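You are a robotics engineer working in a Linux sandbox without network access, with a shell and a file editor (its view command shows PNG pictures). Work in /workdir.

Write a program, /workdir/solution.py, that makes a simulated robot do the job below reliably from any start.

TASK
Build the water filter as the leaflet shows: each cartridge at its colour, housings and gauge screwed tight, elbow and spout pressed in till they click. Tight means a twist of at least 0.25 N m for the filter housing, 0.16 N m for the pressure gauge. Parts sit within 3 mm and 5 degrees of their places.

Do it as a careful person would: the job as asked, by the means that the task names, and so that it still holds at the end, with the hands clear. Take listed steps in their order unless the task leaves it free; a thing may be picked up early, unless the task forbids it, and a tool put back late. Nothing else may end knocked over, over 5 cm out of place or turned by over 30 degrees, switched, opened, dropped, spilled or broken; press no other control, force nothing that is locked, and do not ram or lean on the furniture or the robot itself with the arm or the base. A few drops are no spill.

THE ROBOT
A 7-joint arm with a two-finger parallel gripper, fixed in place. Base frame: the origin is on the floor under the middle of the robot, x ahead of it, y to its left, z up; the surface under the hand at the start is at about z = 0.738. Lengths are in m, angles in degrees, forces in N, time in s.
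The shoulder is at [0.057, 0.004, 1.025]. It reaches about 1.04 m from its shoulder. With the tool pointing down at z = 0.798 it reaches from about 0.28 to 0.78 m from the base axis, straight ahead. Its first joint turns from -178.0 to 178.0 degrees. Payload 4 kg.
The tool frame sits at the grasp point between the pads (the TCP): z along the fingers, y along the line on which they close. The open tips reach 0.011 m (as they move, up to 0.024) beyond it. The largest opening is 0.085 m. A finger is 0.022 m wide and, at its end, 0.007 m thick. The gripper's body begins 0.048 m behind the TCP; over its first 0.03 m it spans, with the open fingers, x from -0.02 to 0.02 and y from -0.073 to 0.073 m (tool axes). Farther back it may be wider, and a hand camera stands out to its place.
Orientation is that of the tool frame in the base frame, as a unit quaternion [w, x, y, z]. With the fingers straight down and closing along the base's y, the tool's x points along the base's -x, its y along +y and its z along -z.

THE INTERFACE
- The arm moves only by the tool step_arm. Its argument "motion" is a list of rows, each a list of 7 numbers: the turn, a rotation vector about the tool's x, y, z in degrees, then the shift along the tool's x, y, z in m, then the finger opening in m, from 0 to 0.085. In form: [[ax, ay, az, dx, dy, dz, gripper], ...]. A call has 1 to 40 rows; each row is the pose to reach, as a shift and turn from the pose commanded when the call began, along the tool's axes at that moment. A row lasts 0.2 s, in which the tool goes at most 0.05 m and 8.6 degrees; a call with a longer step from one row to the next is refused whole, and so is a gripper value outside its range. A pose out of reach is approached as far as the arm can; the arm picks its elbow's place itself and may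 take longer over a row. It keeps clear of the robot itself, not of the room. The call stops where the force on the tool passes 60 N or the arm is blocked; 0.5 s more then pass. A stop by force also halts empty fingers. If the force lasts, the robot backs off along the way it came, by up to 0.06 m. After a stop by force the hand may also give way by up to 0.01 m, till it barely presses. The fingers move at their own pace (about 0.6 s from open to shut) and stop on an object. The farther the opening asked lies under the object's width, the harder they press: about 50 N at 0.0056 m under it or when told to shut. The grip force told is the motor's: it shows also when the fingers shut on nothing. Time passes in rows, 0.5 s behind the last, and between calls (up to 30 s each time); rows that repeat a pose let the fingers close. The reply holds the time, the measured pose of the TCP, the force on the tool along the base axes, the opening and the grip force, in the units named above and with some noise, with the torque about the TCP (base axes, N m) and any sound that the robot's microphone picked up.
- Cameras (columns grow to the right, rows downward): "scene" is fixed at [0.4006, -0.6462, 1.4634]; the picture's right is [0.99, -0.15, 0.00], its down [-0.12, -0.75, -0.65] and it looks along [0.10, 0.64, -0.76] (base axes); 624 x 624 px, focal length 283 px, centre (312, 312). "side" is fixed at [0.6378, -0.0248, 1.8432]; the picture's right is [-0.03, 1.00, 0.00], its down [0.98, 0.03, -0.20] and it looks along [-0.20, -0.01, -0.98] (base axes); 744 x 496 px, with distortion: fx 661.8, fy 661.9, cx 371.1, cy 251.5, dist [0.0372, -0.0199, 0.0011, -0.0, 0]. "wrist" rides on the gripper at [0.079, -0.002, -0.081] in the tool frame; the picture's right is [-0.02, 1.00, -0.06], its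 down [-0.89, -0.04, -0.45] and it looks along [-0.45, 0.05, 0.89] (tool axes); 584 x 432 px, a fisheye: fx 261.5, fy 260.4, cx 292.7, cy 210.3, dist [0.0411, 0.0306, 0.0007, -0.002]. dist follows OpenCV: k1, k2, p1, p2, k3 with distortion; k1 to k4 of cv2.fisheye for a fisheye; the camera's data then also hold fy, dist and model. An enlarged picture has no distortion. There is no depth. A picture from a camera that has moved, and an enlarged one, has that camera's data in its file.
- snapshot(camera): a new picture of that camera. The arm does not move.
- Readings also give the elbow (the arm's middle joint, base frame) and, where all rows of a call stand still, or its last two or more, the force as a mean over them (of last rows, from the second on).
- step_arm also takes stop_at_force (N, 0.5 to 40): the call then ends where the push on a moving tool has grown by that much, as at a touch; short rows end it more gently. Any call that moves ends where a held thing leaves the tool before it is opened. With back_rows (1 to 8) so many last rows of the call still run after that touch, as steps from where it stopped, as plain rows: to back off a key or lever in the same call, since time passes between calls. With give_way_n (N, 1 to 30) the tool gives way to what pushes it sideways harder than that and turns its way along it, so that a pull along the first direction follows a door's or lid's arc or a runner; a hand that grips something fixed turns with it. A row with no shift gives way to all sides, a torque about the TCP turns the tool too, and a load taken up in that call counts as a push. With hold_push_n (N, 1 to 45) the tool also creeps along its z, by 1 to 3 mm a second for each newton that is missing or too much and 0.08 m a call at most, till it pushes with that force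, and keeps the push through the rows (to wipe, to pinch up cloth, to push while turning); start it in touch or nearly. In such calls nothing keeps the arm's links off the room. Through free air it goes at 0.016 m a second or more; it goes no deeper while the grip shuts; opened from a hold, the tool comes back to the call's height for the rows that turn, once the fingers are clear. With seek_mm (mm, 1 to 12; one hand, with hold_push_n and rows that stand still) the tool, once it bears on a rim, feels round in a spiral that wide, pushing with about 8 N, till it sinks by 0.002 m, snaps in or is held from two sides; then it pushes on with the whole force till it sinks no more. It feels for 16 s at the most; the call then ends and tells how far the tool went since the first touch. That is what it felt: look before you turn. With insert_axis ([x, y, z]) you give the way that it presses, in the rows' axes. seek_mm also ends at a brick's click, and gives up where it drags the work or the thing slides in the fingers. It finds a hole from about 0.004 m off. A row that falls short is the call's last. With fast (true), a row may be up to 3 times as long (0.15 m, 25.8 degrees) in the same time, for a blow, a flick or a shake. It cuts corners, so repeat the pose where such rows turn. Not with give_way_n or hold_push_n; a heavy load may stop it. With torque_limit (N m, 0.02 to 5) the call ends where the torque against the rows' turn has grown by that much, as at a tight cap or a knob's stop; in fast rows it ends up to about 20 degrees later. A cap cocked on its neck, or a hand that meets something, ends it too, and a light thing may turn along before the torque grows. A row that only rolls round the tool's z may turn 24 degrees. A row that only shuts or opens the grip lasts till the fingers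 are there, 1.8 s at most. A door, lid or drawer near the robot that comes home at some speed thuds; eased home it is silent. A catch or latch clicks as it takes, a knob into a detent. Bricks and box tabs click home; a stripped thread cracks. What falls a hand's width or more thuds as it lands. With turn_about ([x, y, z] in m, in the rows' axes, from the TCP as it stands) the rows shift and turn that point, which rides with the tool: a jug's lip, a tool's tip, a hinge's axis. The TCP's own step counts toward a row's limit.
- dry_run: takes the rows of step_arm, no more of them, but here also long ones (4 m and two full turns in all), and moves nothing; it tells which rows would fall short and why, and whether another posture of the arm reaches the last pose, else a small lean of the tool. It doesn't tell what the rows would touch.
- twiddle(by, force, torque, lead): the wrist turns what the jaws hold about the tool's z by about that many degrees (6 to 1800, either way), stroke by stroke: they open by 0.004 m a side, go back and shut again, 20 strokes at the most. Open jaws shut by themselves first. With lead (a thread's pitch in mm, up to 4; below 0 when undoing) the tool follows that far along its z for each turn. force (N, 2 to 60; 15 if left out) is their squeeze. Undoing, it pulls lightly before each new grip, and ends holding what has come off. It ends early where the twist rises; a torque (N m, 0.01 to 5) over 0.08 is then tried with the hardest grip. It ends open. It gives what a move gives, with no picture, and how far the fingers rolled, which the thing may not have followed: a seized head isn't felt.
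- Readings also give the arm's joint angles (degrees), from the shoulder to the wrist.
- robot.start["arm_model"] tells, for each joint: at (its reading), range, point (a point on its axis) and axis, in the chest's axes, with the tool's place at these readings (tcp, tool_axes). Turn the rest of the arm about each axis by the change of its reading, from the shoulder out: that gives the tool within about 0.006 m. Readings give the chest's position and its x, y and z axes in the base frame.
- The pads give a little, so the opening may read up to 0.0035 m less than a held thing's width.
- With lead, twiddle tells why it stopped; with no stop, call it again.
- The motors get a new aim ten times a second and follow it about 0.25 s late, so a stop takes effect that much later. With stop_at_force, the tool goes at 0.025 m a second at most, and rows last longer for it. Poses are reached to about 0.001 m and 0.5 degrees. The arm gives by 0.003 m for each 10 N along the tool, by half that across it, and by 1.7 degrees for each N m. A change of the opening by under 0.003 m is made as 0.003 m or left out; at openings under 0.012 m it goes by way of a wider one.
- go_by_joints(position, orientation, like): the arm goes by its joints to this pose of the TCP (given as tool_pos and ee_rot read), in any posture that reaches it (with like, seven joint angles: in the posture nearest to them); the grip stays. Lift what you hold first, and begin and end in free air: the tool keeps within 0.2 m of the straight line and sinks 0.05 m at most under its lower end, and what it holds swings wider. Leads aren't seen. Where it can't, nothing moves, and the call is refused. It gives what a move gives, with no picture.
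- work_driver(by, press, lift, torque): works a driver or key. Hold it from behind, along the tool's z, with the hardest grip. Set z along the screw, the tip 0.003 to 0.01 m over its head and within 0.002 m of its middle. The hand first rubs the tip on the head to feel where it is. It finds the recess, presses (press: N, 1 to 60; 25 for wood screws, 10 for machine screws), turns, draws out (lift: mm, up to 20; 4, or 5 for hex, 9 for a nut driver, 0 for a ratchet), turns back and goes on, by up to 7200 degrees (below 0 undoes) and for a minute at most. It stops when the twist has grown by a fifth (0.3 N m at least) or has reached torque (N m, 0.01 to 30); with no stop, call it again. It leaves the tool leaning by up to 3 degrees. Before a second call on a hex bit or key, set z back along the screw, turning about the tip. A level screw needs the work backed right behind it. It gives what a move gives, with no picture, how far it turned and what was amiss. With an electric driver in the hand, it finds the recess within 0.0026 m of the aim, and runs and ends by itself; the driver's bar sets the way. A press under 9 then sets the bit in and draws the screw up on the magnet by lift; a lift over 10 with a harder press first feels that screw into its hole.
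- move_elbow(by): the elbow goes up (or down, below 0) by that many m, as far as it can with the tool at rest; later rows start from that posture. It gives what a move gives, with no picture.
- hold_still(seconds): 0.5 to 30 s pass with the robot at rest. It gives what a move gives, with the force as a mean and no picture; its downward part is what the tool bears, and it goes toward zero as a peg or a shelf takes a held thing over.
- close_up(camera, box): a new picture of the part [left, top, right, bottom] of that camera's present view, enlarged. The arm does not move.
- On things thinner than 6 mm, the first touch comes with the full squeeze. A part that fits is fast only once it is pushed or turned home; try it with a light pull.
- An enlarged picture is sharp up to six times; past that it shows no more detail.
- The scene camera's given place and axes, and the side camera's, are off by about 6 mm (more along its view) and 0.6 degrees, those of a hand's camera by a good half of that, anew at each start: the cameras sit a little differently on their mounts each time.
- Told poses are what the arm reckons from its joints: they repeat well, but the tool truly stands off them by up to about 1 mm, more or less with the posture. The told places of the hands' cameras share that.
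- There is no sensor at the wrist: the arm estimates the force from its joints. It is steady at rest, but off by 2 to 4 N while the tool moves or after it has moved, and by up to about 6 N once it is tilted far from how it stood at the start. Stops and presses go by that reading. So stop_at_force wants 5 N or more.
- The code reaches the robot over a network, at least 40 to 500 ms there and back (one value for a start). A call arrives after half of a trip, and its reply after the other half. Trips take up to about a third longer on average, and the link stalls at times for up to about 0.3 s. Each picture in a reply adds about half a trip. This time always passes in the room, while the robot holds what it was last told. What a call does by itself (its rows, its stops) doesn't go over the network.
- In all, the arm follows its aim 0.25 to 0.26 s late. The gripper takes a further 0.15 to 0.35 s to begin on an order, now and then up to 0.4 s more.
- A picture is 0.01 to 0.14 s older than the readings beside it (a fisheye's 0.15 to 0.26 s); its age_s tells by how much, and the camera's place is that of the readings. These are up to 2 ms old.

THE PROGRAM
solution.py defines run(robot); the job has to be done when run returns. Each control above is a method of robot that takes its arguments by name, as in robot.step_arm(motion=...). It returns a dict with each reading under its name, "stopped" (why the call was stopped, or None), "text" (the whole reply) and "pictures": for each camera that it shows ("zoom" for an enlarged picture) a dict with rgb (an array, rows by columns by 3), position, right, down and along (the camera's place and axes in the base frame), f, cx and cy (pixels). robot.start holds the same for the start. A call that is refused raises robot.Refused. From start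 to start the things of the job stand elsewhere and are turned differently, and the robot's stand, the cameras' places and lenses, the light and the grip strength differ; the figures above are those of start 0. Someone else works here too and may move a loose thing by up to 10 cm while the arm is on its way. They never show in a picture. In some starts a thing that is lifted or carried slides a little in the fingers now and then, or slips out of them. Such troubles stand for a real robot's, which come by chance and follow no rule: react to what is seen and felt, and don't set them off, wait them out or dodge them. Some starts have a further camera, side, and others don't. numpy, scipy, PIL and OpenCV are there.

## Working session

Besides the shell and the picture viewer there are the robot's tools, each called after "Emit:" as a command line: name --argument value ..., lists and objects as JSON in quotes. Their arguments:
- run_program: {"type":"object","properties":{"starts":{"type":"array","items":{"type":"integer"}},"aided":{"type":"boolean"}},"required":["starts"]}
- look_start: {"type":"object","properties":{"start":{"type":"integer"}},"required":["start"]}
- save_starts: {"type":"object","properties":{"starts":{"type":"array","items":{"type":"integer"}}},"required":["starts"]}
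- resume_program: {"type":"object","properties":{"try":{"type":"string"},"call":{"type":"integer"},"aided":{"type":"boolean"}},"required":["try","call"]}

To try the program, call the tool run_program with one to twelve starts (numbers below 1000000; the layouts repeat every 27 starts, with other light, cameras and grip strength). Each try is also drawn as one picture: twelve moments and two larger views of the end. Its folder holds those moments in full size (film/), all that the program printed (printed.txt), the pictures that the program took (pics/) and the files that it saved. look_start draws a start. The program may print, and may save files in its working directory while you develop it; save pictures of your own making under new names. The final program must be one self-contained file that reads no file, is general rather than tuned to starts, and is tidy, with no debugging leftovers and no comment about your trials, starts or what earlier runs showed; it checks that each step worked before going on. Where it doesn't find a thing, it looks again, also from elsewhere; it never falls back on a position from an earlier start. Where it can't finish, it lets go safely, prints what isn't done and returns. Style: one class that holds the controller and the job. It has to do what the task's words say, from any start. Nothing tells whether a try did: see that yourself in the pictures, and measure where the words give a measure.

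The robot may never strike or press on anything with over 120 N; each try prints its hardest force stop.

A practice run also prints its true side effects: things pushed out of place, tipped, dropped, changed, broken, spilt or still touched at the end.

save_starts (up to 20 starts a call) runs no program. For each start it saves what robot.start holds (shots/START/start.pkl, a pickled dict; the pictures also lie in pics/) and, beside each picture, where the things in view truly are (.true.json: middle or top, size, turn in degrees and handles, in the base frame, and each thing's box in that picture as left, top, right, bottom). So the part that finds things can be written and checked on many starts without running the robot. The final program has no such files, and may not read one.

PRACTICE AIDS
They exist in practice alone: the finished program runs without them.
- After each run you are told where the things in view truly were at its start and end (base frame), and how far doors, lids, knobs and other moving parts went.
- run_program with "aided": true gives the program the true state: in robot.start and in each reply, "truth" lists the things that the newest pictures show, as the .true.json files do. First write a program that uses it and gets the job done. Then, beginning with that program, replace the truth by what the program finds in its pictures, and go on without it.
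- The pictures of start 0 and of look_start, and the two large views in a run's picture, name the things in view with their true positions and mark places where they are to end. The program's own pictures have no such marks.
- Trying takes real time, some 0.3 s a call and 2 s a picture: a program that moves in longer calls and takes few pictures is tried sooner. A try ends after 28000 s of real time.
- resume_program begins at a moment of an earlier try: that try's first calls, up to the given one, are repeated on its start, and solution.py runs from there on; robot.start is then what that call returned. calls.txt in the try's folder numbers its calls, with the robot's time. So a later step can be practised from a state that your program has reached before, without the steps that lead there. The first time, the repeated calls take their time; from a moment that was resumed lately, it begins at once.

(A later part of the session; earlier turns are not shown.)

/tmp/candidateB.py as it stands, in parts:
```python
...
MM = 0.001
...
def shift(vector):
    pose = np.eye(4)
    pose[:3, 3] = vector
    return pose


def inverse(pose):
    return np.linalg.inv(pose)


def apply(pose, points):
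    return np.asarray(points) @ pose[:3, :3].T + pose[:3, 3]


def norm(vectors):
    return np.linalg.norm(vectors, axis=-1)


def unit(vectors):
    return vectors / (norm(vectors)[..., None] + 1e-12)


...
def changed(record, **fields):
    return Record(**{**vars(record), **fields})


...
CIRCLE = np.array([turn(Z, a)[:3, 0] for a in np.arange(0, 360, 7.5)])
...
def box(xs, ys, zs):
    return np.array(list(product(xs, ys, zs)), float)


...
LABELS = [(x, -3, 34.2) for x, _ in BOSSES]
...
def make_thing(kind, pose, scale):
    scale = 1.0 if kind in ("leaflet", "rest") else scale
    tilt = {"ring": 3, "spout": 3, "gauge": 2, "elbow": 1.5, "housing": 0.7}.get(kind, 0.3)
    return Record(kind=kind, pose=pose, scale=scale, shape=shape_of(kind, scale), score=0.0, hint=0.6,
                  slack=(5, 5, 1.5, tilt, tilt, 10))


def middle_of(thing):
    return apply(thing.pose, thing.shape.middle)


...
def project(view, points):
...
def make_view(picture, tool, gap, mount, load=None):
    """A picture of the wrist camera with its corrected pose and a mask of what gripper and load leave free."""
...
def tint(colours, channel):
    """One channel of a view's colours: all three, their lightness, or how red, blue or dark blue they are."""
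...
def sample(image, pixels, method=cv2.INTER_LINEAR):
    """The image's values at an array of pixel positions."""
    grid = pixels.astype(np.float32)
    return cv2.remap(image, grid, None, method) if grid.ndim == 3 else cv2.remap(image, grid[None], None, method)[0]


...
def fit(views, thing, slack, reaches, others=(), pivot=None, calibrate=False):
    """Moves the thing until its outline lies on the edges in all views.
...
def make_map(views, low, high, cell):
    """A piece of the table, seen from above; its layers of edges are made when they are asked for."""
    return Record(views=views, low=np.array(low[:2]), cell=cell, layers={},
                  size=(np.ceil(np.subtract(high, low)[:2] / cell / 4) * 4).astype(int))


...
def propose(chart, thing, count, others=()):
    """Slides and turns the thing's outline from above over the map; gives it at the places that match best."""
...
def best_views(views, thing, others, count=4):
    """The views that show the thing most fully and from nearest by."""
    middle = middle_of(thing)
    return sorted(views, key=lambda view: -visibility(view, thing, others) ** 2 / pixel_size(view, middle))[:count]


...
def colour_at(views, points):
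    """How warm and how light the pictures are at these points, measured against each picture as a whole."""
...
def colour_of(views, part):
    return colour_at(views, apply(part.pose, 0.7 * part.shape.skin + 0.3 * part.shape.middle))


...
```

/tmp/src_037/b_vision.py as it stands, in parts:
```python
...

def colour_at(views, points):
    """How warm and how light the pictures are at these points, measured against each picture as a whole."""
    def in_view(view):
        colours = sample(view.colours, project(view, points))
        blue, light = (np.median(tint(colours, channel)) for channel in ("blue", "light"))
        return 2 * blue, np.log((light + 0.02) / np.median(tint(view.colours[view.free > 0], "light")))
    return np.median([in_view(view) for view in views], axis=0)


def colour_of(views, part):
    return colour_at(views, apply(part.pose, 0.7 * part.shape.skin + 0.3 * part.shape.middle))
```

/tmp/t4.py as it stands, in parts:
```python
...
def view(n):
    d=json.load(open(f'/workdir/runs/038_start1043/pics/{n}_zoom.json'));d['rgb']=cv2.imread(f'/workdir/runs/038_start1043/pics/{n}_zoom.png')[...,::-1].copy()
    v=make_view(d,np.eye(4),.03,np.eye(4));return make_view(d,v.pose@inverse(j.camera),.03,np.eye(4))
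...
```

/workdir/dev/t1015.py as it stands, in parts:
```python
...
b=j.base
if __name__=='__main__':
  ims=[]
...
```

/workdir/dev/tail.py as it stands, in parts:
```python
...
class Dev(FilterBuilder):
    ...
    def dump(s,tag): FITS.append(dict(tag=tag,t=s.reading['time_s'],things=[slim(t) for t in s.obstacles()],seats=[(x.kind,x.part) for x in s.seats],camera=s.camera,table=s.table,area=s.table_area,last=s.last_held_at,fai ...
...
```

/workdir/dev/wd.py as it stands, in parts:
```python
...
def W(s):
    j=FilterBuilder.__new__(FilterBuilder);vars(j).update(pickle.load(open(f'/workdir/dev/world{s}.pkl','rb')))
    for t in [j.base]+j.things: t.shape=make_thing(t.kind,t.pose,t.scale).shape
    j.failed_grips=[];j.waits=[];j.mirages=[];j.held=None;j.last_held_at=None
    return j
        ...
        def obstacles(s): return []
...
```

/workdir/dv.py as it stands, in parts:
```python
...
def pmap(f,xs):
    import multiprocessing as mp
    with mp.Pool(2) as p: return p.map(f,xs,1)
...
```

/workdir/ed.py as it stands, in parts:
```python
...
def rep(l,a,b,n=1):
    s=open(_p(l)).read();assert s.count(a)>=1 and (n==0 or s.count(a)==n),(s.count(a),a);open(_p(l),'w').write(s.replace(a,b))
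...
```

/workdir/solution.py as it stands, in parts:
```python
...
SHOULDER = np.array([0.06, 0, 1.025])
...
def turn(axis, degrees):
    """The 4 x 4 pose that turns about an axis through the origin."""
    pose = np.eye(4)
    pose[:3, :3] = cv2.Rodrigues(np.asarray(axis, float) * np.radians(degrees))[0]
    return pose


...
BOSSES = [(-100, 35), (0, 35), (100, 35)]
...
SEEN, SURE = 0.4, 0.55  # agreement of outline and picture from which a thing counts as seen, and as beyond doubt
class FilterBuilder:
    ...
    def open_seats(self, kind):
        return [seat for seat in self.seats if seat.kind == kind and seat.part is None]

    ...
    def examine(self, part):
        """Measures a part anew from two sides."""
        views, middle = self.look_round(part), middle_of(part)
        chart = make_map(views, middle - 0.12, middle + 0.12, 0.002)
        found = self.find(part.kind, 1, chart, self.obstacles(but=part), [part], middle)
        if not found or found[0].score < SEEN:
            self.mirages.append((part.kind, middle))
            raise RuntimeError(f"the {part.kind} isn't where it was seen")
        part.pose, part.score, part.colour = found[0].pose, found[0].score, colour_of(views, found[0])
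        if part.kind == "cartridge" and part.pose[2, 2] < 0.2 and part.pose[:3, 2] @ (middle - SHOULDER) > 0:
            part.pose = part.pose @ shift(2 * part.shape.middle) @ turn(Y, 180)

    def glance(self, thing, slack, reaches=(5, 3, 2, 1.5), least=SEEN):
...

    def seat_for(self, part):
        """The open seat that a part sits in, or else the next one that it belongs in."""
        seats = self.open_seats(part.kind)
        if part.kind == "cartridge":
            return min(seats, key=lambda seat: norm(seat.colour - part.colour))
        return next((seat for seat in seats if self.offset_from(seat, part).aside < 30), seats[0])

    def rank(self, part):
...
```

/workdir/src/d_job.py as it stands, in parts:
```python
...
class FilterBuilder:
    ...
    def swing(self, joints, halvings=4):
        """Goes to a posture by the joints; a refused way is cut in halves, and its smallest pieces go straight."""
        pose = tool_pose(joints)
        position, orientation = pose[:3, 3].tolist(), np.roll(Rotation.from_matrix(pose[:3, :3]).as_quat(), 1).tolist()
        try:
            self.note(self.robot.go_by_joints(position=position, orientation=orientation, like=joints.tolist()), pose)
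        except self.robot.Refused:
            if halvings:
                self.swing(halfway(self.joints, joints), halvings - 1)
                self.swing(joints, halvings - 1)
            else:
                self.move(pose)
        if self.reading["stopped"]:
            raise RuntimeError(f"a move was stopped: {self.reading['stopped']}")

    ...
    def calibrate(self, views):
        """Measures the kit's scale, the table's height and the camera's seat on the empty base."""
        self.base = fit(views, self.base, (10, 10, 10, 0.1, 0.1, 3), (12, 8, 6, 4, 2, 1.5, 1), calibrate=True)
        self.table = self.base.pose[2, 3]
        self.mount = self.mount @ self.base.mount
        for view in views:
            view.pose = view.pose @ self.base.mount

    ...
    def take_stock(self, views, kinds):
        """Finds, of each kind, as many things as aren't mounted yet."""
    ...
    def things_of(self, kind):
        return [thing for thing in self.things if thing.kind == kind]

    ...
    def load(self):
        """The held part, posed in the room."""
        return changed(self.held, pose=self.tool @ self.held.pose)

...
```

```bash
cd /workdir && cat /tmp/t4.py; echo ------; cat dev/wd.py; echo -----; cat dev/sheet.py; echo -----; cat py mk; ls runs | tr '\n' ' '; ls runs/040_start1056 | head; ls runs/040_start1056/pics | head -10; ls runs/040_start1056/pics | wc -l; df -h . | tail -1
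```

```text
exec(open('/workdir/dev/wd.py').read())
import json
j=W(4)
def view(n):
    d=json.load(open(f'/workdir/runs/038_start1043/pics/{n}_zoom.json'));d['rgb']=cv2.imread(f'/workdir/runs/038_start1043/pics/{n}_zoom.png')[...,::-1].copy()
    v=make_view(d,np.eye(4),.03,np.eye(4));return make_view(d,v.pose@inverse(j.camera),.03,np.eye(4))
for n in (856,859,865,888,891):
    v=view(n);best=max((fit([v],make_thing('elbow',shift((.240+dx,.318+dy,.765))@turn(Z,8),.955),(6,6,2,.5,.5,8),(8,6,4,3,2,1.5,1)) for dx in (-.005,0,.005) for dy in (-.005,0,.005)),key=lambda t:t.score)
    print(n,round(best.score,2),round(heading(best.pose[:,0]),1))
------
from dv import *
exec(compile(open('/workdir/src/d_job.py').read(),'/workdir/src/d_job.py','exec'))
def W(s):
    j=FilterBuilder.__new__(FilterBuilder);vars(j).update(pickle.load(open(f'/workdir/dev/world{s}.pkl','rb')))
    for t in [j.base]+j.things: t.shape=make_thing(t.kind,t.pose,t.scale).shape
    j.failed_grips=[];j.waits=[];j.mirages=[];j.held=None;j.last_held_at=None
    return j
def why(j,p):
    print(p.kind,'at',(middle_of(p)*1e3).astype(int),'r',round(norm((middle_of(p)-SHOULDER)[:2]),2),'tilt',round(angle(p.pose[:3,2],Z)),'axis rel',round(wrap(heading(p.pose[:,2])-heading(middle_of(p)-SHOULDER))),'low',round((apply(p.pose,p.shape.cloud)[:,2].min()-j.table)*1e3,1),
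      [(o.kind,int(distance_to(o,apply(p.pose,p.shape.skin)).min()*1e3)) for o in j.obstacles(but=p) if distance_to(o,apply(p.pose,p.shape.skin)).min()<.1])
    G=[j.plan_take(p,g) for g in grips_on(p,j.table)];seat=j.seat_for(p);SB=j.side_berths(p)
    for lean in sorted({g.family[0] for g in G}):
        H=[g for g in G if g.family[0]==lean];ok=[g for g in H if g.cost<np.inf]
        print('  ',lean,len(H),'reach',sum(g.joints is not None for g in H),'ok',len(ok),[(g.family[1],round(g.cost,1),round(j.plan_put(p,g.local,g.width,[j.seat_berth(seat)]).cost,1),round(j.plan_put(p,g.local,g.width,SB).cost,1)) for g in sorted(ok,key=lambda g:g.cost)[:2]],end='')
        R=[g for g in H if g.joints is not None]
        if R and not ok:
            O=j.obstacles(but=p)+[p];C=[clearances(j.hand(g.width+.007),[g.tool@shift(-b*Z) for b in (0,.012,.025,.045)],O,j.table).min(1) for g in R];c=max(C,key=min)
            print([(n,round(x*1e3,1)) for n,x in zip(['table']+[o.kind for o in O],c) if x<.002],end='')
        print()
def plot(j,name='/tmp/a.png'):
    im=np.full((560,700,3),255,np.uint8)
    for t in sorted(j.obstacles(),key=lambda t:middle_of(t)[2]):
        for c in t.shape.corners:
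            P=apply(t.pose,c);cv2.polylines(im,[cv2.convexHull(np.c_[420-P[:,1]*520,570-P[:,0]*520].astype(np.int32))],True,{'elbow':(0,0,255),'gauge':(255,0,0)}.get(t.kind,(0,0,0)))
    return im
def rundir(s): return sorted(glob.glob((f'/workdir/runs/*_start{s}' if '_' not in str(s) else f'/workdir/runs/{s}')+'/dev.pkl'))[-1][:-8]
def fits(s): return pickle.load(open(rundir(s)+'/dev.pkl','rb'))[1]
def unslim(t,seats=()):
    x=make_thing(*t)
    if x.kind=='base':
        size=MM*x.scale;x.shape=make_shape(SHAPES['base']+[(None,apply(p,c*size)/size) for k,p in seats if p is not None for _,c in SHAPES[k]],x.scale)
    return x
def state(s,tag,k=-1):
    d=[f for f in fits(s) if f['tag']==tag][k];j=W(4);T=[unslim(t,d['seats']) for t in d['things']];j.base,j.things=T[0],T[1:]
    for x,(k,p) in zip(j.seats,d['seats']): x.part=p
    j.camera,j.table,j.table_area,j.reading=d['camera'],d['table'],d['area'],d['reading'];j.last_held_at=d.get('last');j.failed_grips=d.get('fails',[]);return j
def fitrec(s,i):
    import json
    f=[f for f in fits(s) if f.get('i')==i][0];P=sorted(glob.glob(rundir(s)+'/pics/*.png'),key=lambda p:int(p.split('/')[-1].split('_')[0]));P=[p for p in P if '/000_' not in p];views=[]
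    for n,pose,tool,gap in f['views']:
        d=json.load(open(P[n-1][:-4]+'.json'));d['rgb']=cv2.imread(P[n-1])[...,::-1].copy();v=make_view(d,tool,gap,np.eye(4));v=make_view(d,tool,gap,inverse(v.pose)@pose);v.raw=d;v.tool=tool;v.gap=gap;views.append(v)
    return Record(views=views,before=unslim(f['before'],f['seats']),after=unslim(f['after'],f['seats']),others=[unslim(o,f['seats']) for o in f['others']],truth=f['truth'])
def survey(s,k):
    import json
    f=[f for f in fits(s) if f['tag']=='prestock'][k];j=state(s,'prestock',k);P=sorted(glob.glob(rundir(s)+'/pics/*.png'),key=lambda p:int(p.split('/')[-1].split('_')[0]));P=[p for p in P if '/000_' not in p];views=[]
    for n,pose,tool,gap in f['views']:
        d=json.load(open(P[n-1][:-4]+'.json'));d['rgb']=cv2.imread(P[n-1])[...,::-1].copy();v=make_view(d,tool,gap,np.eye(4));v=make_view(d,tool,gap,inverse(v.pose)@pose);v.raw=d;v.tool=tool;v.gap=gap;views.append(v)
    return j,views,{x['name']+str(x['centre']):x for x in f['truth']}
def remeasure(r):
    v=r.views[0];b=r.before
    class J(FilterBuilder):
        tool=v.tool;gap=v.gap
        def picture(s,*a): return v
        def obstacles(s): return []
    j=J.__new__(J);j.held=changed(b,pose=inverse(v.tool)@b.pose);j.measure_load();return j.load()
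def sc(v,t): return round(fit([v],t,(1,)*6,()).score,2)
-----
# ./py dev/sheet.py RUN t0 t1 [size] : contact sheet of the zoom pictures between two robot times
import sys,glob,cv2,numpy as np
d=glob.glob(f'/workdir/runs/*start{sys.argv[1]}' if '_' not in sys.argv[1] else f'/workdir/runs/{sys.argv[1]}');d=sorted(d)[-1];t0,t1=map(float,sys.argv[2:4]);k=int(sys.argv[4]) if len(sys.argv)>4 else 150
P=sorted((int(p.split('/')[-1].split('_')[0]),p) for p in glob.glob(d+'/pics/*zoom.png'));I=[]
T=dict(zip([n for n,_ in P],[float(l.split()[1]) for l in open(d+'/calls.txt') if 'close_up' in l]))
for n,p in P:
    if t0<=T[n]<=t1:
        im=cv2.resize(cv2.imread(p),(k,k),interpolation=cv2.INTER_AREA)
        for w,c in((3,(0,0,0)),(1,(0,255,255))): cv2.putText(im,f'{n} {T[n]:.0f}s',(2,12),0,.4,c,w)
        I.append(im)
c=1200//k;I+=[I[0]*0]*(-len(I)%c);cv2.imwrite('/tmp/a.png',np.vstack([np.hstack(I[i:i+c]) for i in range(0,len(I),c)]));print(len(I))
-----
#!/bin/bash
rm -f /tmp/a.png /tmp/b.png
OPENBLAS_NUM_THREADS=1 OMP_NUM_THREADS=1 PYTHONPATH=$PYTHONPATH:/workdir exec python "$@"
#!/bin/bash
# ./mk            -> final ; ./mk dev 'MAXSET=2;STOP="cartridge";SKIP=()'
cd /workdir; cat src/[a-d]_*.py > solution.py
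if [ "$1" = dev ]; then cat dev/tail.py >> solution.py; echo "MAXSET=99;STOP=None;SKIP=()" >> solution.py; echo "$2" >> solution.py; fi
python -c "import ast;ast.parse(open('solution.py').read())"
003_start0 004_start0 005_start0 006_start0 007_start0 008_start0 009_start0 010_start0 011_start0 012_start0 013_start0 014_start0 015_start0 016_start1 016_start13 016_start17 016_start2 016_start3 016_start8 017_start10 017_start15 017_start16 017_start18 017_start20 017_start22 017_start23 017_start24 017_start4 017_start5 017_start7 017_start9 018_start16 018_start23 018_start5 019_start24 019_start4 019_start5 020_start5 021_start13 021_start24 021_start9 022_start13 022_start3 022_start4 023_start11 023_start12 023_start14 023_start19 023_start21 023_start25 023_start4 023_start6 024_start27 024_start28 024_start29 024_start34 024_start35 024_start37 024_start42 024_start43 024_start44 024_start45 024_start47 024_start49 025_start55 025_start56 025_start59 025_start60 025_start62 025_start64 025_start65 025_start68 026_start31 026_start36 026_start39 026_start45 026_start46 026_start48 026_start49 026_start50 027_start28 027_start29 027_start35 027_start37 027_start48 027_start51 027_start52 027_start53 028_start54 028_start57 028_start58 028_start60 028_start61 028_start63 028_start66 028_start67 029_start55 029_start56 029_start57 029_start58 029_start61 029_start67 030_start1000 030_start1001 030_start1002 030_start1003 030_start1004 030_start1005 031_start1006 031_start1007 031_start1008 031_start1009 031_start1010 031_start1011 032_start1012 032_start1013 032_start1014 032_start1015 032_start1016 032_start1017 033_start1015 034_start1015 035_start1015 035_start28 035_start43 035_start46 035_start50 035_start60 036_start1015 036_start43 036_start47 036_start50 036_start54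 036_start60 037_start1018 037_start1019 037_start1020 037_start1021 037_start1022 037_start1023 038_start1024 038_start1025 038_start1026 038_start1032 038_start1042 038_start1043 039_start1042 039_start1043 039_start43 039_start48 039_start60 039_start68 040_start1054 040_start1055 040_start1056 040_start1069 040_start1070 040_start1074 calls.txt
film
film.png
pics
printed.txt
solution.py
000_scene.json
000_scene.png
000_side.json
000_side.png
000_wrist.json
000_wrist.png
007_wrist.json
007_wrist.png
011_wrist.json
011_wrist.png
328
/dev/vda        252G   11G   71G  14% /
```

```bash
cd /workdir && cat src/a_shapes.py; cat runs/040_start1056/printed.txt; head -c 1500 runs/040_start1056/calls.txt
```

```text
"""Assembles the three-stage water filter.

Every thing is modelled as a few convex solids. The same solids serve as outlines to find it in the
pictures of the wrist camera and as obstacles when grips and paths are chosen.
"""
from functools import lru_cache, partial
from itertools import islice, product
from types import SimpleNamespace as Record

import cv2
import numpy as np
from scipy.sparse.csgraph import dijkstra
from scipy.spatial.transform import Rotation

MM = 0.001
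X, Y, Z = np.eye(3)
SHOULDER = np.array([0.06, 0, 1.025])


# ---------------------------------------------------------------------------------------------- poses

def turn(axis, degrees):
    """The 4 x 4 pose that turns about an axis through the origin."""
    pose = np.eye(4)
    pose[:3, :3] = cv2.Rodrigues(np.asarray(axis, float) * np.radians(degrees))[0]
    return pose


def shift(vector):
    pose = np.eye(4)
    pose[:3, 3] = vector
    return pose


def inverse(pose):
    return np.linalg.inv(pose)


def apply(pose, points):
    return np.asarray(points) @ pose[:3, :3].T + pose[:3, 3]


def norm(vectors):
    return np.linalg.norm(vectors, axis=-1)


def unit(vectors):
    return vectors / (norm(vectors)[..., None] + 1e-12)


def angle(a, b):
    return np.degrees(np.arccos(np.clip(unit(a) @ unit(b), -1, 1)))


def heading(vector):
    return np.degrees(np.arctan2(vector[1], vector[0]))


def wrap(degrees):
    return (degrees + 180) % 360 - 180


def rotation_vector(pose):
    return Rotation.from_matrix(pose[:3, :3]).as_rotvec(degrees=True)


def changed(record, **fields):
    return Record(**{**vars(record), **fields})


# ---------------------------------------------------------------------------------------------- shapes

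# Every solid is bounded by planes with these normals; the last is that of the leaflet's page.
FACES = np.array([(turn(Z, a) @ turn(Y, e))[:3, 0] for a in range(0, 360, 15) for e in (-45, 0, 45)]
                 + [Z, -Z, -turn(X, -30)[:3, 1]])
CIRCLE = np.array([turn(Z, a)[:3, 0] for a in np.arange(0, 360, 7.5)])


def lathe(*profile, at=(0, 0)):
    """Corner points of a round solid from its (radius, height) pairs."""
    return np.vstack([radius * CIRCLE + (*at, height) for radius, height in profile])


def box(xs, ys, zs):
    return np.array(list(product(xs, ys, zs)), float)


def rod(start, end, radius, across):
    """Corner points of a cylinder that juts 1 mm past both ends; `across` is any direction square to it."""
    along = unit(np.subtract(end, start))
    rim = radius * CIRCLE[::3, :2] @ [across, np.cross(along, across)]
    return np.vstack([rim + start - along, rim + end + along])


# Nominal sizes in mm. The whole kit is larger or smaller by one factor, which is measured on the base.
BOSSES = [(-100, 35), (0, 35), (100, 35)]
LABELS = [(x, -3, 34.2) for x, _ in BOSSES]
PORTS = {"elbow": (-128, -45.2), "gauge": (-50, -45.2), "spout": (128, -45.2)}
PLATE_TOP, PORT_TOP, BLOCK_TOP, REST_TOP = 34, 51, 26, 17
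BLOCK_HOLES = [(0, -85), (0, 0), (0, 85)]
NECK = [(0, 0, 57), (0, 0, 129.5), (0, -4.8, 142.6), (0, -17, 151), (0, -29, 153), (0, -45.4, 151.8),
        (0, -54.5, 143.6), (0, -56, 130), (0, -56, 118.5)]

# Each solid has a material; a solid without one is an obstacle whose outline isn't looked for.
SHAPES = {
    "base": [("plate", box((-159.5, 159.5), (-74.8, 74.8), (5.5, 32.2)))]
    + [(None, lathe((24.1, PLATE_TOP), (24.1, 49), (22.4, PORT_TOP), at=at)) for at in BOSSES]
    + [(None, lathe((5.5, PORT_TOP), (4.3, 59.5), at=at)) for at in BOSSES]
    + [("hole", lathe((20.2, PORT_TOP), at=at)) for at in BOSSES]
    + [("label", box((x - 17, x + 17), (y - 4.5, y + 4.5), (z,))) for x, y, z in LABELS]
    + [(material, lathe((11.1, 35.5), (11.1, 51.5), at=at))
       for material, at in zip(("blue", "brass", None), PORTS.values())]
    + [("hole", lathe((radius, PORT_TOP), at=at)) for radius, at in zip((5.4, 5.1, 4.8), PORTS.values())],
    "ring": [("red", lathe((27.5, 0), (28.9, 1), (28.9, 3), (27.5, 4))), ("not red", lathe((24.4, 2)))],
    "cartridge": [("core", lathe((17.3, 0), (18.9, 1.3), (18.9, 98.7), (17.3, 100))),
                  ("hole", lathe((6.5, 0.7))), ("hole", lathe((6.5, 99.3)))],
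    "housing": [("collar", lathe((28.3, 0), (28.3, 18))), (None, lathe((26.8, 18), (26.8, 102))),
                ("blue", lathe((26.8, 102), (26.8, 109.2), (20.8, 115))),
                ("blue", np.vstack([box((-19.5, 19.5), (-5.6, 5.6), (114, 128)),
                                    box((-17.5, 17.5), (-4.6, 4.6), (130,))]))],
    "gauge": [("steel", lathe((18, 22.2), (20.15, 24.2), (20.15, 38.7))), ("rim", lathe((20.15, 38.7))),
              ("dial", lathe((18.3, 38.9))), ("hole", lathe((1.8, 39))), ("back", lathe((18, 22.2))),
              ("brass", lathe((3.6, 0), (4.4, 1), (4.4, 14))), ("brass", lathe((8.5, 12.5), (8.5, 22.2)))],
    "elbow": [("blue", lathe((8.75, 15.5), (8.75, 41.8), (6, 44.6))), ("blue", lathe((4.5, 0), (4.5, 17))),
              ("barb", rod((-6, 0, 34.5), (-31, 0, 34.5), 4.3, Y))],
    "spout": [("chrome", lathe((9, 17), (9, 57), (6, 59))), ("chrome", lathe((4.4, 0), (4.4, 19)))]
    + [("chrome", rod(a, b, 4.45, X)) for a, b in zip(NECK, NECK[1:])],
    "block": [("wood", box((-30, 30), (-115, 115), (0, BLOCK_TOP)))]
    + [("hole", lathe((5.7, BLOCK_TOP), at=at)) for at in BLOCK_HOLES],
    "rest": [(None, box((-135, 135), (-21, 21), (0, REST_TOP)))],
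    "leaflet": [("paper", np.array([(x, y, z) for x in (-210, 210) for y, z in ((-96, 0), (57, 265))], float)),
                (None, np.array([(x, y, z) for x in (-210, 210) for y, z in ((-96, 0), (57, 265), (96, 0))], float))],
}

PARTS = {"ring": 3, "cartridge": 3, "housing": 3, "gauge": 1, "elbow": 1, "spout": 1}
ROUND = ("ring", "cartridge", "housing", "gauge")

# How a material's edge shows: the picture's channel and the sign of the step inward (0 for either).
BLUES = ("blue", "collar", "barb")
EDGES = {**dict.fromkeys(BLUES, ("navy", 1)), "brass": ("blue", -1), "red": ("red", 1), "not red": ("red", -1),
         "hole": ("light", -1), "dial": ("light", 1)}
EDGES_FROM_ABOVE = {**EDGES, **dict.fromkeys(BLUES, ("blue", 1)), "steel": ("light", 1), "back": ("light", 1)}
ANY_EDGE = ("rgb", 0)


def make_shape(solids, scale):
    corners = [points * MM * scale for _, points in solids]
    cloud = np.vstack(corners)
    middle = (cloud.min(0) + cloud.max(0)) / 2
    skin = [np.linspace(*np.split(points[::4 if len(points) > 12 else 1], 2), 6).reshape(-1, 3) for points in corners]
    return Record(materials=[material for material, _ in solids], corners=corners, cloud=cloud, skin=np.vstack(skin),
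                  planes=np.array([(points @ FACES.T).max(0) for points in corners]),
                  middle=middle, half=cloud.max(0) - middle, radius=norm(cloud - middle).max())


@lru_cache(maxsize=None)
def shape_of(kind, scale):
    return make_shape(SHAPES[kind], scale)


def make_thing(kind, pose, scale):
    scale = 1.0 if kind in ("leaflet", "rest") else scale
    tilt = {"ring": 3, "spout": 3, "gauge": 2, "elbow": 1.5, "housing": 0.7}.get(kind, 0.3)
    return Record(kind=kind, pose=pose, scale=scale, shape=shape_of(kind, scale), score=0.0, hint=0.6,
                  slack=(5, 5, 1.5, tilt, tilt, 10))


def middle_of(thing):
    return apply(thing.pose, thing.shape.middle)


def distance_to(thing, points):
    """How far each point lies outside the thing; below zero inside it."""
    heights = apply(inverse(thing.pose), points) @ FACES.T
    return np.min([(heights - planes).max(-1) for planes in thing.shape.planes], axis=0)


def pierce(shape, points, eye, margin):
    """For the lines from points to an eye, how far along each one leaves each solid; -inf where it misses."""
    slope = (unit(eye - points) @ FACES.T + 1e-9).astype(np.float32)[:, None]
    reach = (shape.planes + margin - (points @ FACES.T)[:, None]).astype(np.float32) / slope
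    enters = np.where(slope < 0, reach, -np.inf).max(-1)
    leaves = np.where(slope > 0, reach, np.inf).min(-1)
    return np.where(enters < np.minimum(leaves, norm(eye - points)[:, None]), leaves, -np.inf)


def tip_reach(gap):
    """How far the finger tips stand beyond the TCP at an opening."""
    return np.sqrt(0.05715 ** 2 - (gap / 2 - 0.00585) ** 2) - 0.0335


def finger_solids(gap):
    """Corner points, in the tool frame, of the parts of the gripper that the wrist camera sees."""
    half, tip = gap / 2 / MM, tip_reach(gap) / MM
    joint = box((-13.5, 13.5), (half + 1, half + 31), (tip - 57, tip - 38))
    finger = [box((-11, 11), (half, half + 7.5), (tip - 38, tip)), box((-8, 8), (half, half + 13), (tip - 38, tip - 8)),
              np.vstack([box((-8, 8), (half + 7, half + 13), (tip - 38, tip - 22)), joint]),
              np.vstack([joint, box((-19.5, 19.5), (5, 72), (-95, -72))])]
    palm = [box((-38, 38), (0, 42), (-110, -70)), box((-20, 20), (0, 25), (-70, -54))]
    return [points * (1, side, 1) * MM for points in finger + palm for side in (1, -1)]
Setback: the housing has moved
The housing is tight at 1.21 N m.
The housing is tight at 0.63 N m.
The housing is tight at 0.87 N m.
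The gauge is tight at 0.88 N m.
The elbow clicked.
The spout clicked.
The filter is built.
1 1.2 s step_arm
2 10.7 s go_by_joints
3 11.6 s step_arm
4 14.3 s go_by_joints
5 15.4 s hold_still
6 15.6 s snapshot
7 18.3 s go_by_joints
8 19.5 s hold_still
9 19.6 s snapshot
10 22.1 s go_by_joints
11 23.3 s hold_still
12 23.4 s snapshot
13 27.9 s go_by_joints
14 29.1 s hold_still
15 29.2 s snapshot
16 31.1 s go_by_joints
17 32.3 s hold_still
18 32.4 s snapshot
19 34.5 s go_by_joints
20 35.6 s hold_still
21 35.8 s snapshot
22 38.4 s go_by_joints
23 39.6 s hold_still
24 39.8 s snapshot
25 41.8 s go_by_joints
26 43.0 s hold_still
27 43.1 s snapshot
28 46.5 s go_by_joints
29 47.7 s hold_still
30 47.9 s snapshot
31 50.2 s go_by_joints
32 51.3 s hold_still
33 51.5 s snapshot
34 54.2 s go_by_joints
35 55.3 s hold_still
36 55.5 s snapshot
37 58.7 s go_by_joints
38 59.9 s hold_still
39 60.1 s snapshot
40 65.0 s go_by_joints
41 66.2 s hold_still
42 66.4 s close_up
43 75.4 s go_by_joints
44 76.5 s hold_still
45 76.7 s close_up
46 91.6 s go_by_joints
47 92.8 s hold_still
48 92.9 s close_up
49 103.1 s go_by_joints
50 104.3 s hold_still
51 104.5 s close_up
52 136.9 s go_by_joints
53 138.0 s hold_still
54 138.2 s close_up
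55 141.3 s go_by_joints
56 142.4 s hold_still
57 142.6 s close_up
58 146.0 s step_arm
59 148.1 s go_by_joints
60 149.2 s hold_still
61 149.4 s close_up
62 150.9 s step_arm
63 154.3 s step_arm
64 155.6 s step_arm
65 157.3 s step_arm
66 158.4 s hold_still
67 158.6 s close_up
68 161.2 s go_by_joints
69 163.8 s go_by_joints
70 165.0 s hold_still
71 165.2 s close_up
72 166.5
```

```bash
cd /workdir && nproc && cat dv.py | head -30 && mkdir -p dev/col && cat > dev/col_data.py <<'EOF'
# replays the first survey of each run; saves base, mount, cartridges and which close-ups show them
exec(open('/workdir/dev/wd.py').read())
import json,os,sys
from multiprocessing import Pool
def pics(run):
    P=sorted(glob.glob(f'/workdir/runs/{run}/pics/*.png'),key=lambda p:int(p.split('/')[-1].split('_')[0]))
    return [p for p in P if '/000_' not in p]
def raw(p):
    d=json.load(open(p[:-4]+'.json'));d['rgb']=cv2.imread(p)[...,::-1].copy();return d
def told(d):
    t=shift(d['position']);t[:3,:3]=np.transpose([d['right'],d['down'],d['along']]);return t
def mkview(p,camera,mount,gap=.085):
    d=raw(p);return make_view(d,told(d)@inverse(camera),gap,mount)
def one(run):
  try:
    if os.path.exists(f'/workdir/dev/col/{run}.pkl'): return
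    P=pics(run);wide=[]
    while 'wrist' in P[len(wide)]: wide.append(P[len(wide)])
    j=W(4);j.base=None;j.things=[];j.table=.738;j.mount=np.eye(4);j.table_area=None
    for s in j.seats: s.part=None
    V=[mkview(p,j.camera,j.mount) for p in wide]
    chart=make_map(V,(0.1,-0.6),(1.0,0.8),0.006)
    models=[make_thing("base",shift(j.table*Z),s) for s in (0.92,0.95,0.98,1.01,1.04,1.07)]
    G=sorted([g for m in models for g in propose(chart,m,2)],key=lambda g:-g.hint)[:5]
    j.base=max((fit(best_views(V,g,[],4),g,(10,10,8,.3,.3,5),(12,8,6,4,3,2),calibrate=True) for g in G),key=lambda b:b.score)
    j.calibrate(V)
    near=[]
    for p in P[len(wide):len(wide)+5]:
        v=mkview(p,j.camera,j.mount);q=project(v,apply(j.base.pose,j.base.shape.cloud))
        if 'zoom' in p and norm(q.mean(0)-292)<90 and np.ptp(q,axis=0).max()<700: near.append(p)
    N=[mkview(p,j.camera,j.mount) for p in near];j.calibrate(N+V)
    j.take_stock(V,("leaflet","block","housing","cartridge"))
    C=j.things_of('cartridge');close=[[] for c in C]
    for p in P[len(wide)+len(near):]:
        if 'zoom' not in p: continue
        d=json.load(open(p[:-4]+'.json'));v=Record(pose=told(d)@j.mount,fisheye=None,focal=np.array([d['f']]*2),centre=np.array([d['cx'],d['cy']]))
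        for c,L in zip(C,close):
            m=middle_of(c)
            if len(L)<2 and norm(project(v,m)-292)<40 and .23<norm(m-v.pose[:3,3])<.4:
                f=fit([mkview(p,j.camera,j.mount)],c,(2,2,.5,.3,.3,2),(5,3,2,1.5),j.obstacles(but=c))
                if f.score>.4: L.append(p)
    slim=lambda t:(t.kind,t.pose,t.scale,t.score)
    pickle.dump(dict(wide=wide,near=near,close=close,mount=j.mount,camera=j.camera,table=j.table,base=slim(j.base),things=[slim(t) for t in j.things]),open(f'/workdir/dev/col/{run}.pkl','wb'))
  except Exception as e: print(run,repr(e))
if __name__=='__main__':
    seen={}
    for r in sorted(os.listdir('/workdir/runs')):
        if r>='022' and len(pics(r))>40: seen[r.split('start')[1]]=r
    print(len(seen))
    with Pool(os.cpu_count()) as p: p.map(one,sorted(seen.values(),reverse=True),1)
EOF
(time timeout 570 ./py dev/col_data.py) 2>&1 | tail; ls dev/col | wc -l
```

```text
2
# offline helpers
import sys,time,pickle,glob;sys.path.insert(0,'/workdir')
for f in sorted(glob.glob('/workdir/src/[abc]_*.py')): exec(compile(open(f).read(),f,'exec'))
from data import load
from mont import mont
np.set_printoptions(precision=4,suppress=True,linewidth=170)
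cv2.setNumThreads(1)
NEW=[4,5,7,9,10,15,16,18,20,22,23,24];OLD=[1,2,3,8,13,17]
def V(v,mount=np.eye(4)):
    T=shift(v['p']);T[:3,:3]=v['R'];w=make_view(v,T,v['gap'],mount);w.raw=v;w.tool=T;return w
def draw(view,things,k=1,crop=None,mask=False,others=()):
    im=view.raw['rgb'].copy()
    if mask: im[view.free<.5]=im[view.free<.5]//2+np.uint8([60,0,0])
    o=np.zeros(2)
    if crop is not None:
        c=project(view,middle_of(things[0]));h=1.25*things[0].shape.radius/pixel_size(view,middle_of(things[0]));o=c-h;k=crop/(2*h)
        im=cv2.warpAffine(im,np.array([[k,0,-o[0]*k],[0,k,-o[1]*k]]),(crop,crop),flags=cv2.INTER_CUBIC)
    elif k!=1: im=cv2.warpAffine(im,np.array([[k,0,0],[0,k,0.]]),(int(im.shape[1]*k),int(im.shape[0]*k)),flags=cv2.INTER_CUBIC)
    for t in things:
        m=match_edges(view,t,.0015,others)
        if m is None: continue
        for p,off,s in zip(project(view,apply(t.pose,m.points)),m.offset,m.strength):
            good=s*np.exp(-.5*(off/max(.6,.0005/m.size))**2)>.4
            cv2.circle(im,tuple(((p-o)*k*8).astype(int).tolist()),8,(0,255,0) if good else (255,0,255),-1,cv2.LINE_AA,3)
    return im
def label(im,s): cv2.putText(im,str(s),(4,16),0,.5,(0,0,0),3);cv2.putText(im,str(s),(4,16),0,.5,(255,255,0),1);return im
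def pmap(f,xs):
    import multiprocessing as mp
    with mp.Pool(2) as p: return p.map(f,xs,1)
def cal(s):
79

real	8m30.699s
user	16m15.916s
sys	0m5.713s
79
```

```bash
cd /workdir && cat > dev/col_lib.py <<'EOF'
src=open('/workdir/dev/col_data.py').read().split("if __name__")[0];exec(src)
def loadrun(run):
    d=pickle.load(open(f'/workdir/dev/col/{run}.pkl','rb'));mk=lambda p:changed(mkview(p,d['camera'],d['mount']),path=p)
    th=lambda t:changed(make_thing(*t[:3]),score=t[3])
    r=Record(run=run,wide=[mk(p) for p in d['wide']],near=[mk(p) for p in d['near']],close=[[mk(p) for p in L] for L in d['close']],base=th(d['base']),things=[th(t) for t in d['things']],table=d['table'])
    r.C=[t for t in r.things if t.kind=='cartridge'];r.others=lambda c:[t for t in [r.base]+r.things if t is not c]
    return r
RUNS=sorted(f[:-4] for f in os.listdir('/workdir/dev/col'))
EOF
cat > /tmp/c1.py <<'EOF'
exec(open('/workdir/dev/col_lib.py').read())
def f(run):
    r=loadrun(run);out={}
    lab=[apply(r.base.pose,(box((-10,0,10),(-2,2),(0,))+L)*MM*r.base.scale) for L in LABELS]
    out['seat']=np.array([colour_at(r.near,p) for p in lab]) if r.near else None
    out['wide']=np.array([colour_of(best_views(r.wide,c,r.others(c),3),c) for c in r.C])
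    out['close']=np.array([colour_of(L,c) if L else [np.nan]*2 for c,L in zip(r.C,r.close)])
    out['up']=[c.pose[2,2]>.5 for c in r.C];out['score']=[round(c.score,2) for c in r.C]
    out['rawlabel']=[round(float(np.median(tint(sample(v.colours,project(v,lab[0])),'light'))),2) for v in r.near+best_views(r.wide,r.base,r.things,3)]
    out['med']=[round(float(np.median(tint(v.colours[v.free>0],'light'))),2) for v in r.near+best_views(r.wide,r.base,r.things,3)]
    return out
R=dict(zip(RUNS,pmap(f,RUNS)));pickle.dump(R,open('/tmp/c1.pkl','wb'))
np.set_printoptions(precision=2)
for k in ['040_start1056','040_start1055','040_start1054','038_start1042']:
    print(k);[print('  ',a,np.array(b).ravel()) for a,b in R[k].items()]
print('low scores',[(k,v['score']) for k,v in R.items() if min(v['score'])<.5])
print('lying',sum(3-sum(v['up']) for v in R.values()),'no near',[k for k,v in R.items() if v['seat'] is None])
EOF
time ./py /tmp/c1.py
```

```text
040_start1056
   seat [ 0.05  0.22  0.14 -0.77 -0.92 -0.17]
   wide [-0.92 -0.53  0.09 -1.06  0.   -0.03]
   close [-0.9  -0.55   nan   nan -0.05 -0.45]
   up [ True  True  True]
   score [0.85 0.87 0.7 ]
   rawlabel [0.77 0.8  0.86 0.83 0.78 0.77]
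   med [0.63 0.65 0.72 0.61 0.58 0.58]
040_start1055
   seat [-0.02  0.39  0.04 -0.72 -1.33 -0.18]
   wide [-0.05  0.09  0.04 -0.91 -1.09 -0.51]
   close [-0.16 -0.21  0.01 -0.85 -1.11 -0.52]
   up [ True  True  True]
   score [0.74 0.82 0.73]
   rawlabel [0.67 0.64 0.64 0.71 0.63 0.67 0.73]
   med [0.46 0.45 0.45 0.49 0.46 0.49 0.52]
040_start1054
   seat [-0.01  0.37  0.03 -0.76 -1.52 -0.18]
   wide [-0.02  0.17  0.07 -1.12 -0.93 -0.35]
   close [-0.05 -0.12  0.03 -0.88 -0.91 -0.44]
   up [ True  True  True]
   score [0.75 0.78 0.71]
   rawlabel [0.71 0.7  0.69 0.7  0.71 0.7 ]
   med [0.51 0.5  0.49 0.51 0.53 0.49]
038_start1042Traceback (most recent call last):
  File "/tmp/c1.py", line 15, in <module>
    print(k);[print('  ',a,np.array(b).ravel()) for a,b in R[k].items()]
                                                           ~^^^
KeyError: '038_start1042'

real	0m20.843s
user	0m36.302s
sys	0m3.135s
```

```bash
cd /workdir && cat > /tmp/c2.py <<'EOF'
exec(open('/workdir/dev/col_lib.py').read())
def top_points(part):
    axis=part.pose[:3,2]*np.sign(part.pose[2,2]);size=MM*part.scale;m=middle_of(part)
    if axis[2]>.7: return m+50*size*axis+12.5*size*CIRCLE@part.pose[:3,:3].T
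    return m+np.linspace(-40,40,30)[:,None]*size*axis+18.9*size*unit(Z-axis[2]*axis)
def feat(v,p):
    c=sample(v.colours,project(v,p));L=tint(v.colours[v.free>0],'light')
    return [2*np.median(tint(c,'blue')),np.median(tint(c,'light')),np.median(L)]
def f(run):
    r=loadrun(run);out={}
    lab=[apply(r.base.pose,(box((-10,0,10),(-2,2),(0,))+L)*MM*r.base.scale) for L in LABELS]
    out['seat']=[[feat(v,p) for v in r.near] for p in lab]
    out['seatw']=[[feat(v,p) for v in best_views(r.wide,r.base,r.things,3)] for p in lab]
    out['wide']=[[feat(v,top_points(c)) for v in best_views(r.wide,c,r.others(c),3)] for c in r.C]
    out['close']=[[feat(v,top_points(c)) for v in L] for c,L in zip(r.C,r.close)]
    out['up']=[c.pose[2,2]>.5 for c in r.C];out['score']=[round(c.score,2) for c in r.C]
    return out
R=dict(zip(RUNS,pmap(f,RUNS)));pickle.dump(R,open('/tmp/c2.pkl','wb'))
EOF
./py /tmp/c2.py; cat > /tmp/c3.py <<'EOF'
import pickle,numpy as np
np.set_printoptions(precision=2,suppress=True,linewidth=170)
R=pickle.load(open('/tmp/c2.pkl','rb'));O=pickle.load(open('/tmp/c1.pkl','rb'))
print('low',[(k,v['score']) for k,v in R.items() if min(v['score'])<.5]);print('lying',sum(3-sum(v['up']) for v in R.values()))
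def rel(F): F=np.array(F);return np.median(np.c_[F[:,0],np.log((F[:,1]+.02)/F[:,2])],0) if len(F) else [np.nan]*2
def ab(F): F=np.array(F);return np.median(np.c_[F[:,0],np.log((F[:,1]+.02))],0) if len(F) else [np.nan]*2
order={}
for k,v in R.items():
    W=np.array([rel(F) for F in v['wide']]);o=np.argmin(W[:,0]);rest=sorted(set(range(3))-{o},key=lambda i:-W[i,1]);order[k]=rest+[o]
def report(name,D):
    print(name)
    for key,A in D.items():
        print('  ',key,'min',np.nanmin(A,0).ravel(),'max',np.nanmax(A,0).ravel(),'w-b min',np.nanmin(A[:,0,1]-A[:,1,1]).round(2))
    for key in ('wide','close'):
        d=np.linalg.norm(D[key][:,:,None]-D['seat'][:,None],axis=-1);own=np.einsum('nii->ni',d);m=(d+np.eye(3)*9).min(-1)-own
        print('  margin',key,[np.sort(m[:,i][~np.isnan(m[:,i])])[:4] for i in range(3)])
report('old',{key:np.array([O[k][key][order[k] if key!='seat' else [0,1,2]] for k in R if O[k]['seat'] is not None]) for key in('seat','wide','close')})
for name,g in(('top rel',rel),('top abs',ab)):
    report(name,{key:np.array([[g(v[key][i]) for i in (order[k] if 'seat' not in key else range(3))] for k,v in R.items()]) for key in('seat','seatw','wide','close')})
EOF
python /tmp/c3.py
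```

```text
low []
lying 0
old
   seat min [-0.16  0.14 -0.08 -0.9  -1.53 -0.37] max [ 0.56  0.51  0.63 -0.55 -0.76  0.09] w-b min 0.91
   wide min [-0.2  -0.35 -0.1  -1.27 -1.27 -0.65] max [ 0.42  0.27  0.49 -0.84 -0.46 -0.22] w-b min 0.78
   close min [-0.18 -0.46 -0.06 -1.23 -1.18 -0.81] max [ 0.52  0.22  0.56 -0.6  -0.31 -0.1 ] w-b min 0.52
  margin wide [array([-0.02,  0.1 ,  0.12,  0.13]), array([0.89, 0.9 , 0.92, 0.94]), array([0.37, 0.4 , 0.42, 0.42])]
  margin close [array([-0.36, -0.32, -0.27, -0.25]), array([0.8 , 0.89, 0.9 , 0.95]), array([0.26, 0.27, 0.33, 0.33])]
top rel
   seat min [-0.16  0.14 -0.08 -0.9  -1.53 -0.37] max [ 0.56  0.51  0.63 -0.55 -0.76  0.09] w-b min 0.91
   seatw min [-0.13  0.15 -0.11 -0.91 -1.17 -0.26] max [ 0.48  0.49  0.64 -0.41 -0.45  0.11] w-b min 0.79
   wide min [-0.16  0.14 -0.1  -0.86 -1.35 -0.32] max [ 0.44  0.55  0.53 -0.53 -0.48  0.12] w-b min 0.88
   close min [-0.11  0.1  -0.02 -0.81 -1.31 -0.31] max [ 0.53  0.5   0.64 -0.32 -0.37  0.17] w-b min 0.67
  margin wide [array([0.68, 0.7 , 0.75, 0.75]), array([0.62, 0.64, 0.65, 0.66]), array([0.41, 0.6 , 0.63, 0.65])]
  margin close [array([0.61, 0.74, 0.77, 0.79]), array([0.16, 0.22, 0.28, 0.42]), array([0.58, 0.67, 0.76, 0.78])]
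top abs
   seat min [-0.16 -0.56 -0.08 -1.66 -1.53 -1.07] max [ 0.56  0.02  0.63 -0.89 -0.76 -0.26] w-b min 0.91
   seatw min [-0.13 -0.5  -0.11 -1.57 -1.17 -0.99] max [ 0.48  0.01  0.64 -0.92 -0.45 -0.34] w-b min 0.77
   wide min [-0.16 -0.46 -0.1  -1.66 -1.35 -1.05] max [ 0.44  0.01  0.53 -0.94 -0.48 -0.35] w-b min 0.79
   close min [-0.11 -0.47 -0.02 -1.52 -1.31 -0.96] max [ 0.53 -0.08  0.64 -0.99 -0.37 -0.33] w-b min 0.72
  margin wide [array([0.64, 0.65, 0.76, 0.76]), array([0.57, 0.65, 0.67, 0.7 ]), array([0.41, 0.63, 0.66, 0.67])]
  margin close [array([0.54, 0.64, 0.65, 0.73]), array([0.41, 0.42, 0.52, 0.61]), array([0.58, 0.66, 0.82, 0.82])]
```

```bash
cd /workdir && cat > /tmp/e.py <<'EOF'
from ed import *
rep('a','from itertools import islice, product','from itertools import islice, permutations, product')
s=open('src/b_vision.py').read()
s=s[:s.index('def colour_at(')]+'''def colour_at(views, points):
    """How blue and how light the pictures are at these points."""
    def in_view(view):
        colours = sample(view.colours, project(view, points))
        return 2 * np.median(tint(colours, "blue")), np.log(np.median(tint(colours, "light")) + 0.02)
    return np.median([in_view(view) for view in views], axis=0)


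def colour_of(views, cartridge):
    """A cartridge's colour where it faces up, and so is lit as the labels on the base are."""
    axis = cartridge.pose[:3, 2]
    if abs(axis[2]) > 0.7:
        patch = 50 * np.sign(axis[2]) * axis + 12.5 * CIRCLE @ cartridge.pose[:3, :3].T
    else:
        patch = np.outer(np.linspace(-40, 40), axis) + 18.9 * unit(Z - axis[2] * axis)
    return colour_at(views, middle_of(cartridge) + patch * MM * cartridge.scale)
'''
open('src/b_vision.py','w').write(s)
rep('d','''        part.pose, part.score, part.colour = found[0].pose, found[0].score, colour_of(views, found[0])
        if part.kind == "cartridge" and part.pose[2, 2] < 0.2 and part.pose[:3, 2] @ (middle - SHOULDER) > 0:
            part.pose = part.pose @ shift(2 * part.shape.middle) @ turn(Y, 180)
''','''        part.pose, part.score = found[0].pose, found[0].score
        if part.kind == "cartridge":
            part.colour = colour_of(views, part)
            if part.pose[2, 2] < 0.2 and part.pose[:3, 2] @ (middle - SHOULDER) > 0:
                part.pose = part.pose @ shift(2 * part.shape.middle) @ turn(Y, 180)
''')
rep('d','''        """The open seat that a part sits in, or else the next one that it belongs in."""
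        seats = self.open_seats(part.kind)
        if part.kind == "cartridge":
            return min(seats, key=lambda seat: norm(seat.colour - part.colour))
''','''        """The open seat that a part sits in, or else the next one that it belongs in."""
        seats = self.open_seats(part.kind)
        if part.kind == "cartridge":
            return self.seat_by_colour(part)
''')
rep('d','''    def seat_for(self, part):
''','''    def seat_by_colour(self, cartridge):
        """A cartridge's seat when all loose ones are paired with the open seats so that the colours agree best."""
        loose = [cartridge] + [other for other in self.things_of("cartridge")
                               if other is not cartridge and other.score > SURE]

        def mismatch(seats):
            return sum(norm(seat.colour - part.colour) ** 2 for seat, part in zip(seats, loose))

        return min(permutations(self.open_seats("cartridge")), key=mismatch)[0]

    def seat_for(self, part):
''')
rep('d','''        seats = self.open_seats(part.kind)
        if part.kind == "cartridge":
            return self.seat_by_colour(part)
''','''        if part.kind == "cartridge":
            return self.seat_by_colour(part)
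        seats = self.open_seats(part.kind)
''')
EOF
PYTHONPATH=. python /tmp/e.py && ./mk && python /tmp/lint.py; awk 'length>120' solution.py
cat > /tmp/c4.py <<'EOF'
exec(open('/workdir/dev/col_lib.py').read())
# 1. new code on every order of taking; 2. what actually stood in the seats in each run
def f(run):
    r=loadrun(run);j=W(4);j.base=r.base
    S=[Record(kind='cartridge',at=at,part=None,i=i,colour=colour_at(r.near,apply(r.base.pose,(box((-10,0,10),(-2,2),(0,))+LABELS[i])*MM*r.base.scale))) for i,at in enumerate(BOSSES)]
    res=set()
    wide=[colour_of(best_views(r.wide,c,r.others(c),3),c) for c in r.C]
    for order in permutations(range(3)):
        j.seats=[changed(s) for s in S];j.things=list(r.C);got={}
        for c,w in zip(r.C,wide): c.colour=w
        for i in order:
            c=r.C[i]
            if r.close[i]: c.colour=colour_of(r.close[i],c)
            s=j.seat_for(c);s.part=1;got[i]=s.i;j.things=[t for t in j.things if t is not c]
        res.add(tuple(got[i] for i in range(3)))
    first=[int(L[0].path.split('/')[-1].split('_')[0]) if L else None for L in r.close]
    return res,first
R=dict(zip(RUNS,pmap(f,RUNS)));O=pickle.load(open('/tmp/c1.pkl','rb'))
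print('order dependent:',[k for k,v in R.items() if len(v[0])>1])
bad=0
for k,(res,first) in R.items():
    a=list(res)[0];W_=O[k]['wide'];o=np.argmin(W_[:,0]);rest=sorted(set(range(3))-{o},key=lambda i:-W_[i,1])
    bad+=[a[i] for i in rest+[o]]!=[0,1,2]
    w,b=rest;c=O[k]['close'][w];m=norm(c-O[k]['seat'][1])-norm(c-O[k]['seat'][0])
    if not m>0.08: print(k,'old margin',round(m,2),'white examined at',first[w],'black at',first[b])
print('wrong',bad,'of',len(R))
EOF
./py /tmp/c4.py
```

```text
unused ['run', '__init__']
attrs []
order dependent: []
022_start3 old margin nan white examined at None black at None
023_start11 old margin nan white examined at None black at None
023_start12 old margin nan white examined at None black at None
023_start14 old margin nan white examined at None black at None
023_start4 old margin nan white examined at None black at None
023_start6 old margin nan white examined at None black at None
024_start27 old margin 0.03 white examined at 226 black at 263
024_start44 old margin 0.04 white examined at 399 black at 361
025_start59 old margin nan white examined at None black at 185
025_start62 old margin -0.17 white examined at 179 black at 249
025_start64 old margin nan white examined at None black at None
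025_start65 old margin nan white examined at None black at 180
026_start36 old margin -0.36 white examined at 217 black at None
026_start45 old margin 0.03 white examined at 184 black at 250
026_start46 old margin nan white examined at None black at None
027_start29 old margin nan white examined at None black at 182
027_start35 old margin -0.22 white examined at 181 black at 219
027_start37 old margin nan white examined at None black at None
027_start51 old margin nan white examined at None black at 214
027_start52 old margin 0.07 white examined at 250 black at 216
028_start63 old margin nan white examined at None black at None
028_start66 old margin nan white examined at None black at 261
029_start55 old margin nan white examined at None black at None
029_start56 old margin nan white examined at None black at None
029_start57 old margin nan white examined at None black at None
029_start58 old margin nan white examined at None black at None
029_start61 old margin nan white examined at None black at None
029_start67 old margin nan white examined at None black at None
030_start1001 old margin -0.27 white examined at 229 black at 192
030_start1002 old margin nan white examined at None black at None
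030_start1004 old margin nan white examined at None black at 181
031_start1006 old margin nan white examined at None black at None
031_start1008 old margin -0.12 white examined at 217 black at None
031_start1009 old margin nan white examined at None black at None
031_start1010 old margin nan white examined at None black at 181
032_start1012 old margin -0.06 white examined at 241 black at 181
032_start1016 old margin -0.25 white examined at 183 black at 211
035_start28 old margin nan white examined at None black at None
036_start1015 old margin nan white examined at None black at None
036_start47 old margin nan white examined at None black at None
036_start50 old margin nan white examined at None black at None
036_start54 old margin nan white examined at None black at None
037_start1018 old margin 0.05 white examined at 248 black at 215
037_start1019 old margin 0.07 white examined at 266 black at 233
037_start1021 old margin nan white examined at None black at 180
037_start1023 old margin nan white examined at None black at 213
038_start1024 old margin nan white examined at None black at 214
038_start1025 old margin nan white examined at None black at 225
039_start1043 old margin nan white examined at None black at 283
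039_start48 old margin 0.02 white examined at 181 black at 216
040_start1055 old margin -0.06 white examined at 245 black at 177
040_start1056 old margin -0.32 white examined at 218 black at None
wrong 0 of 79
```

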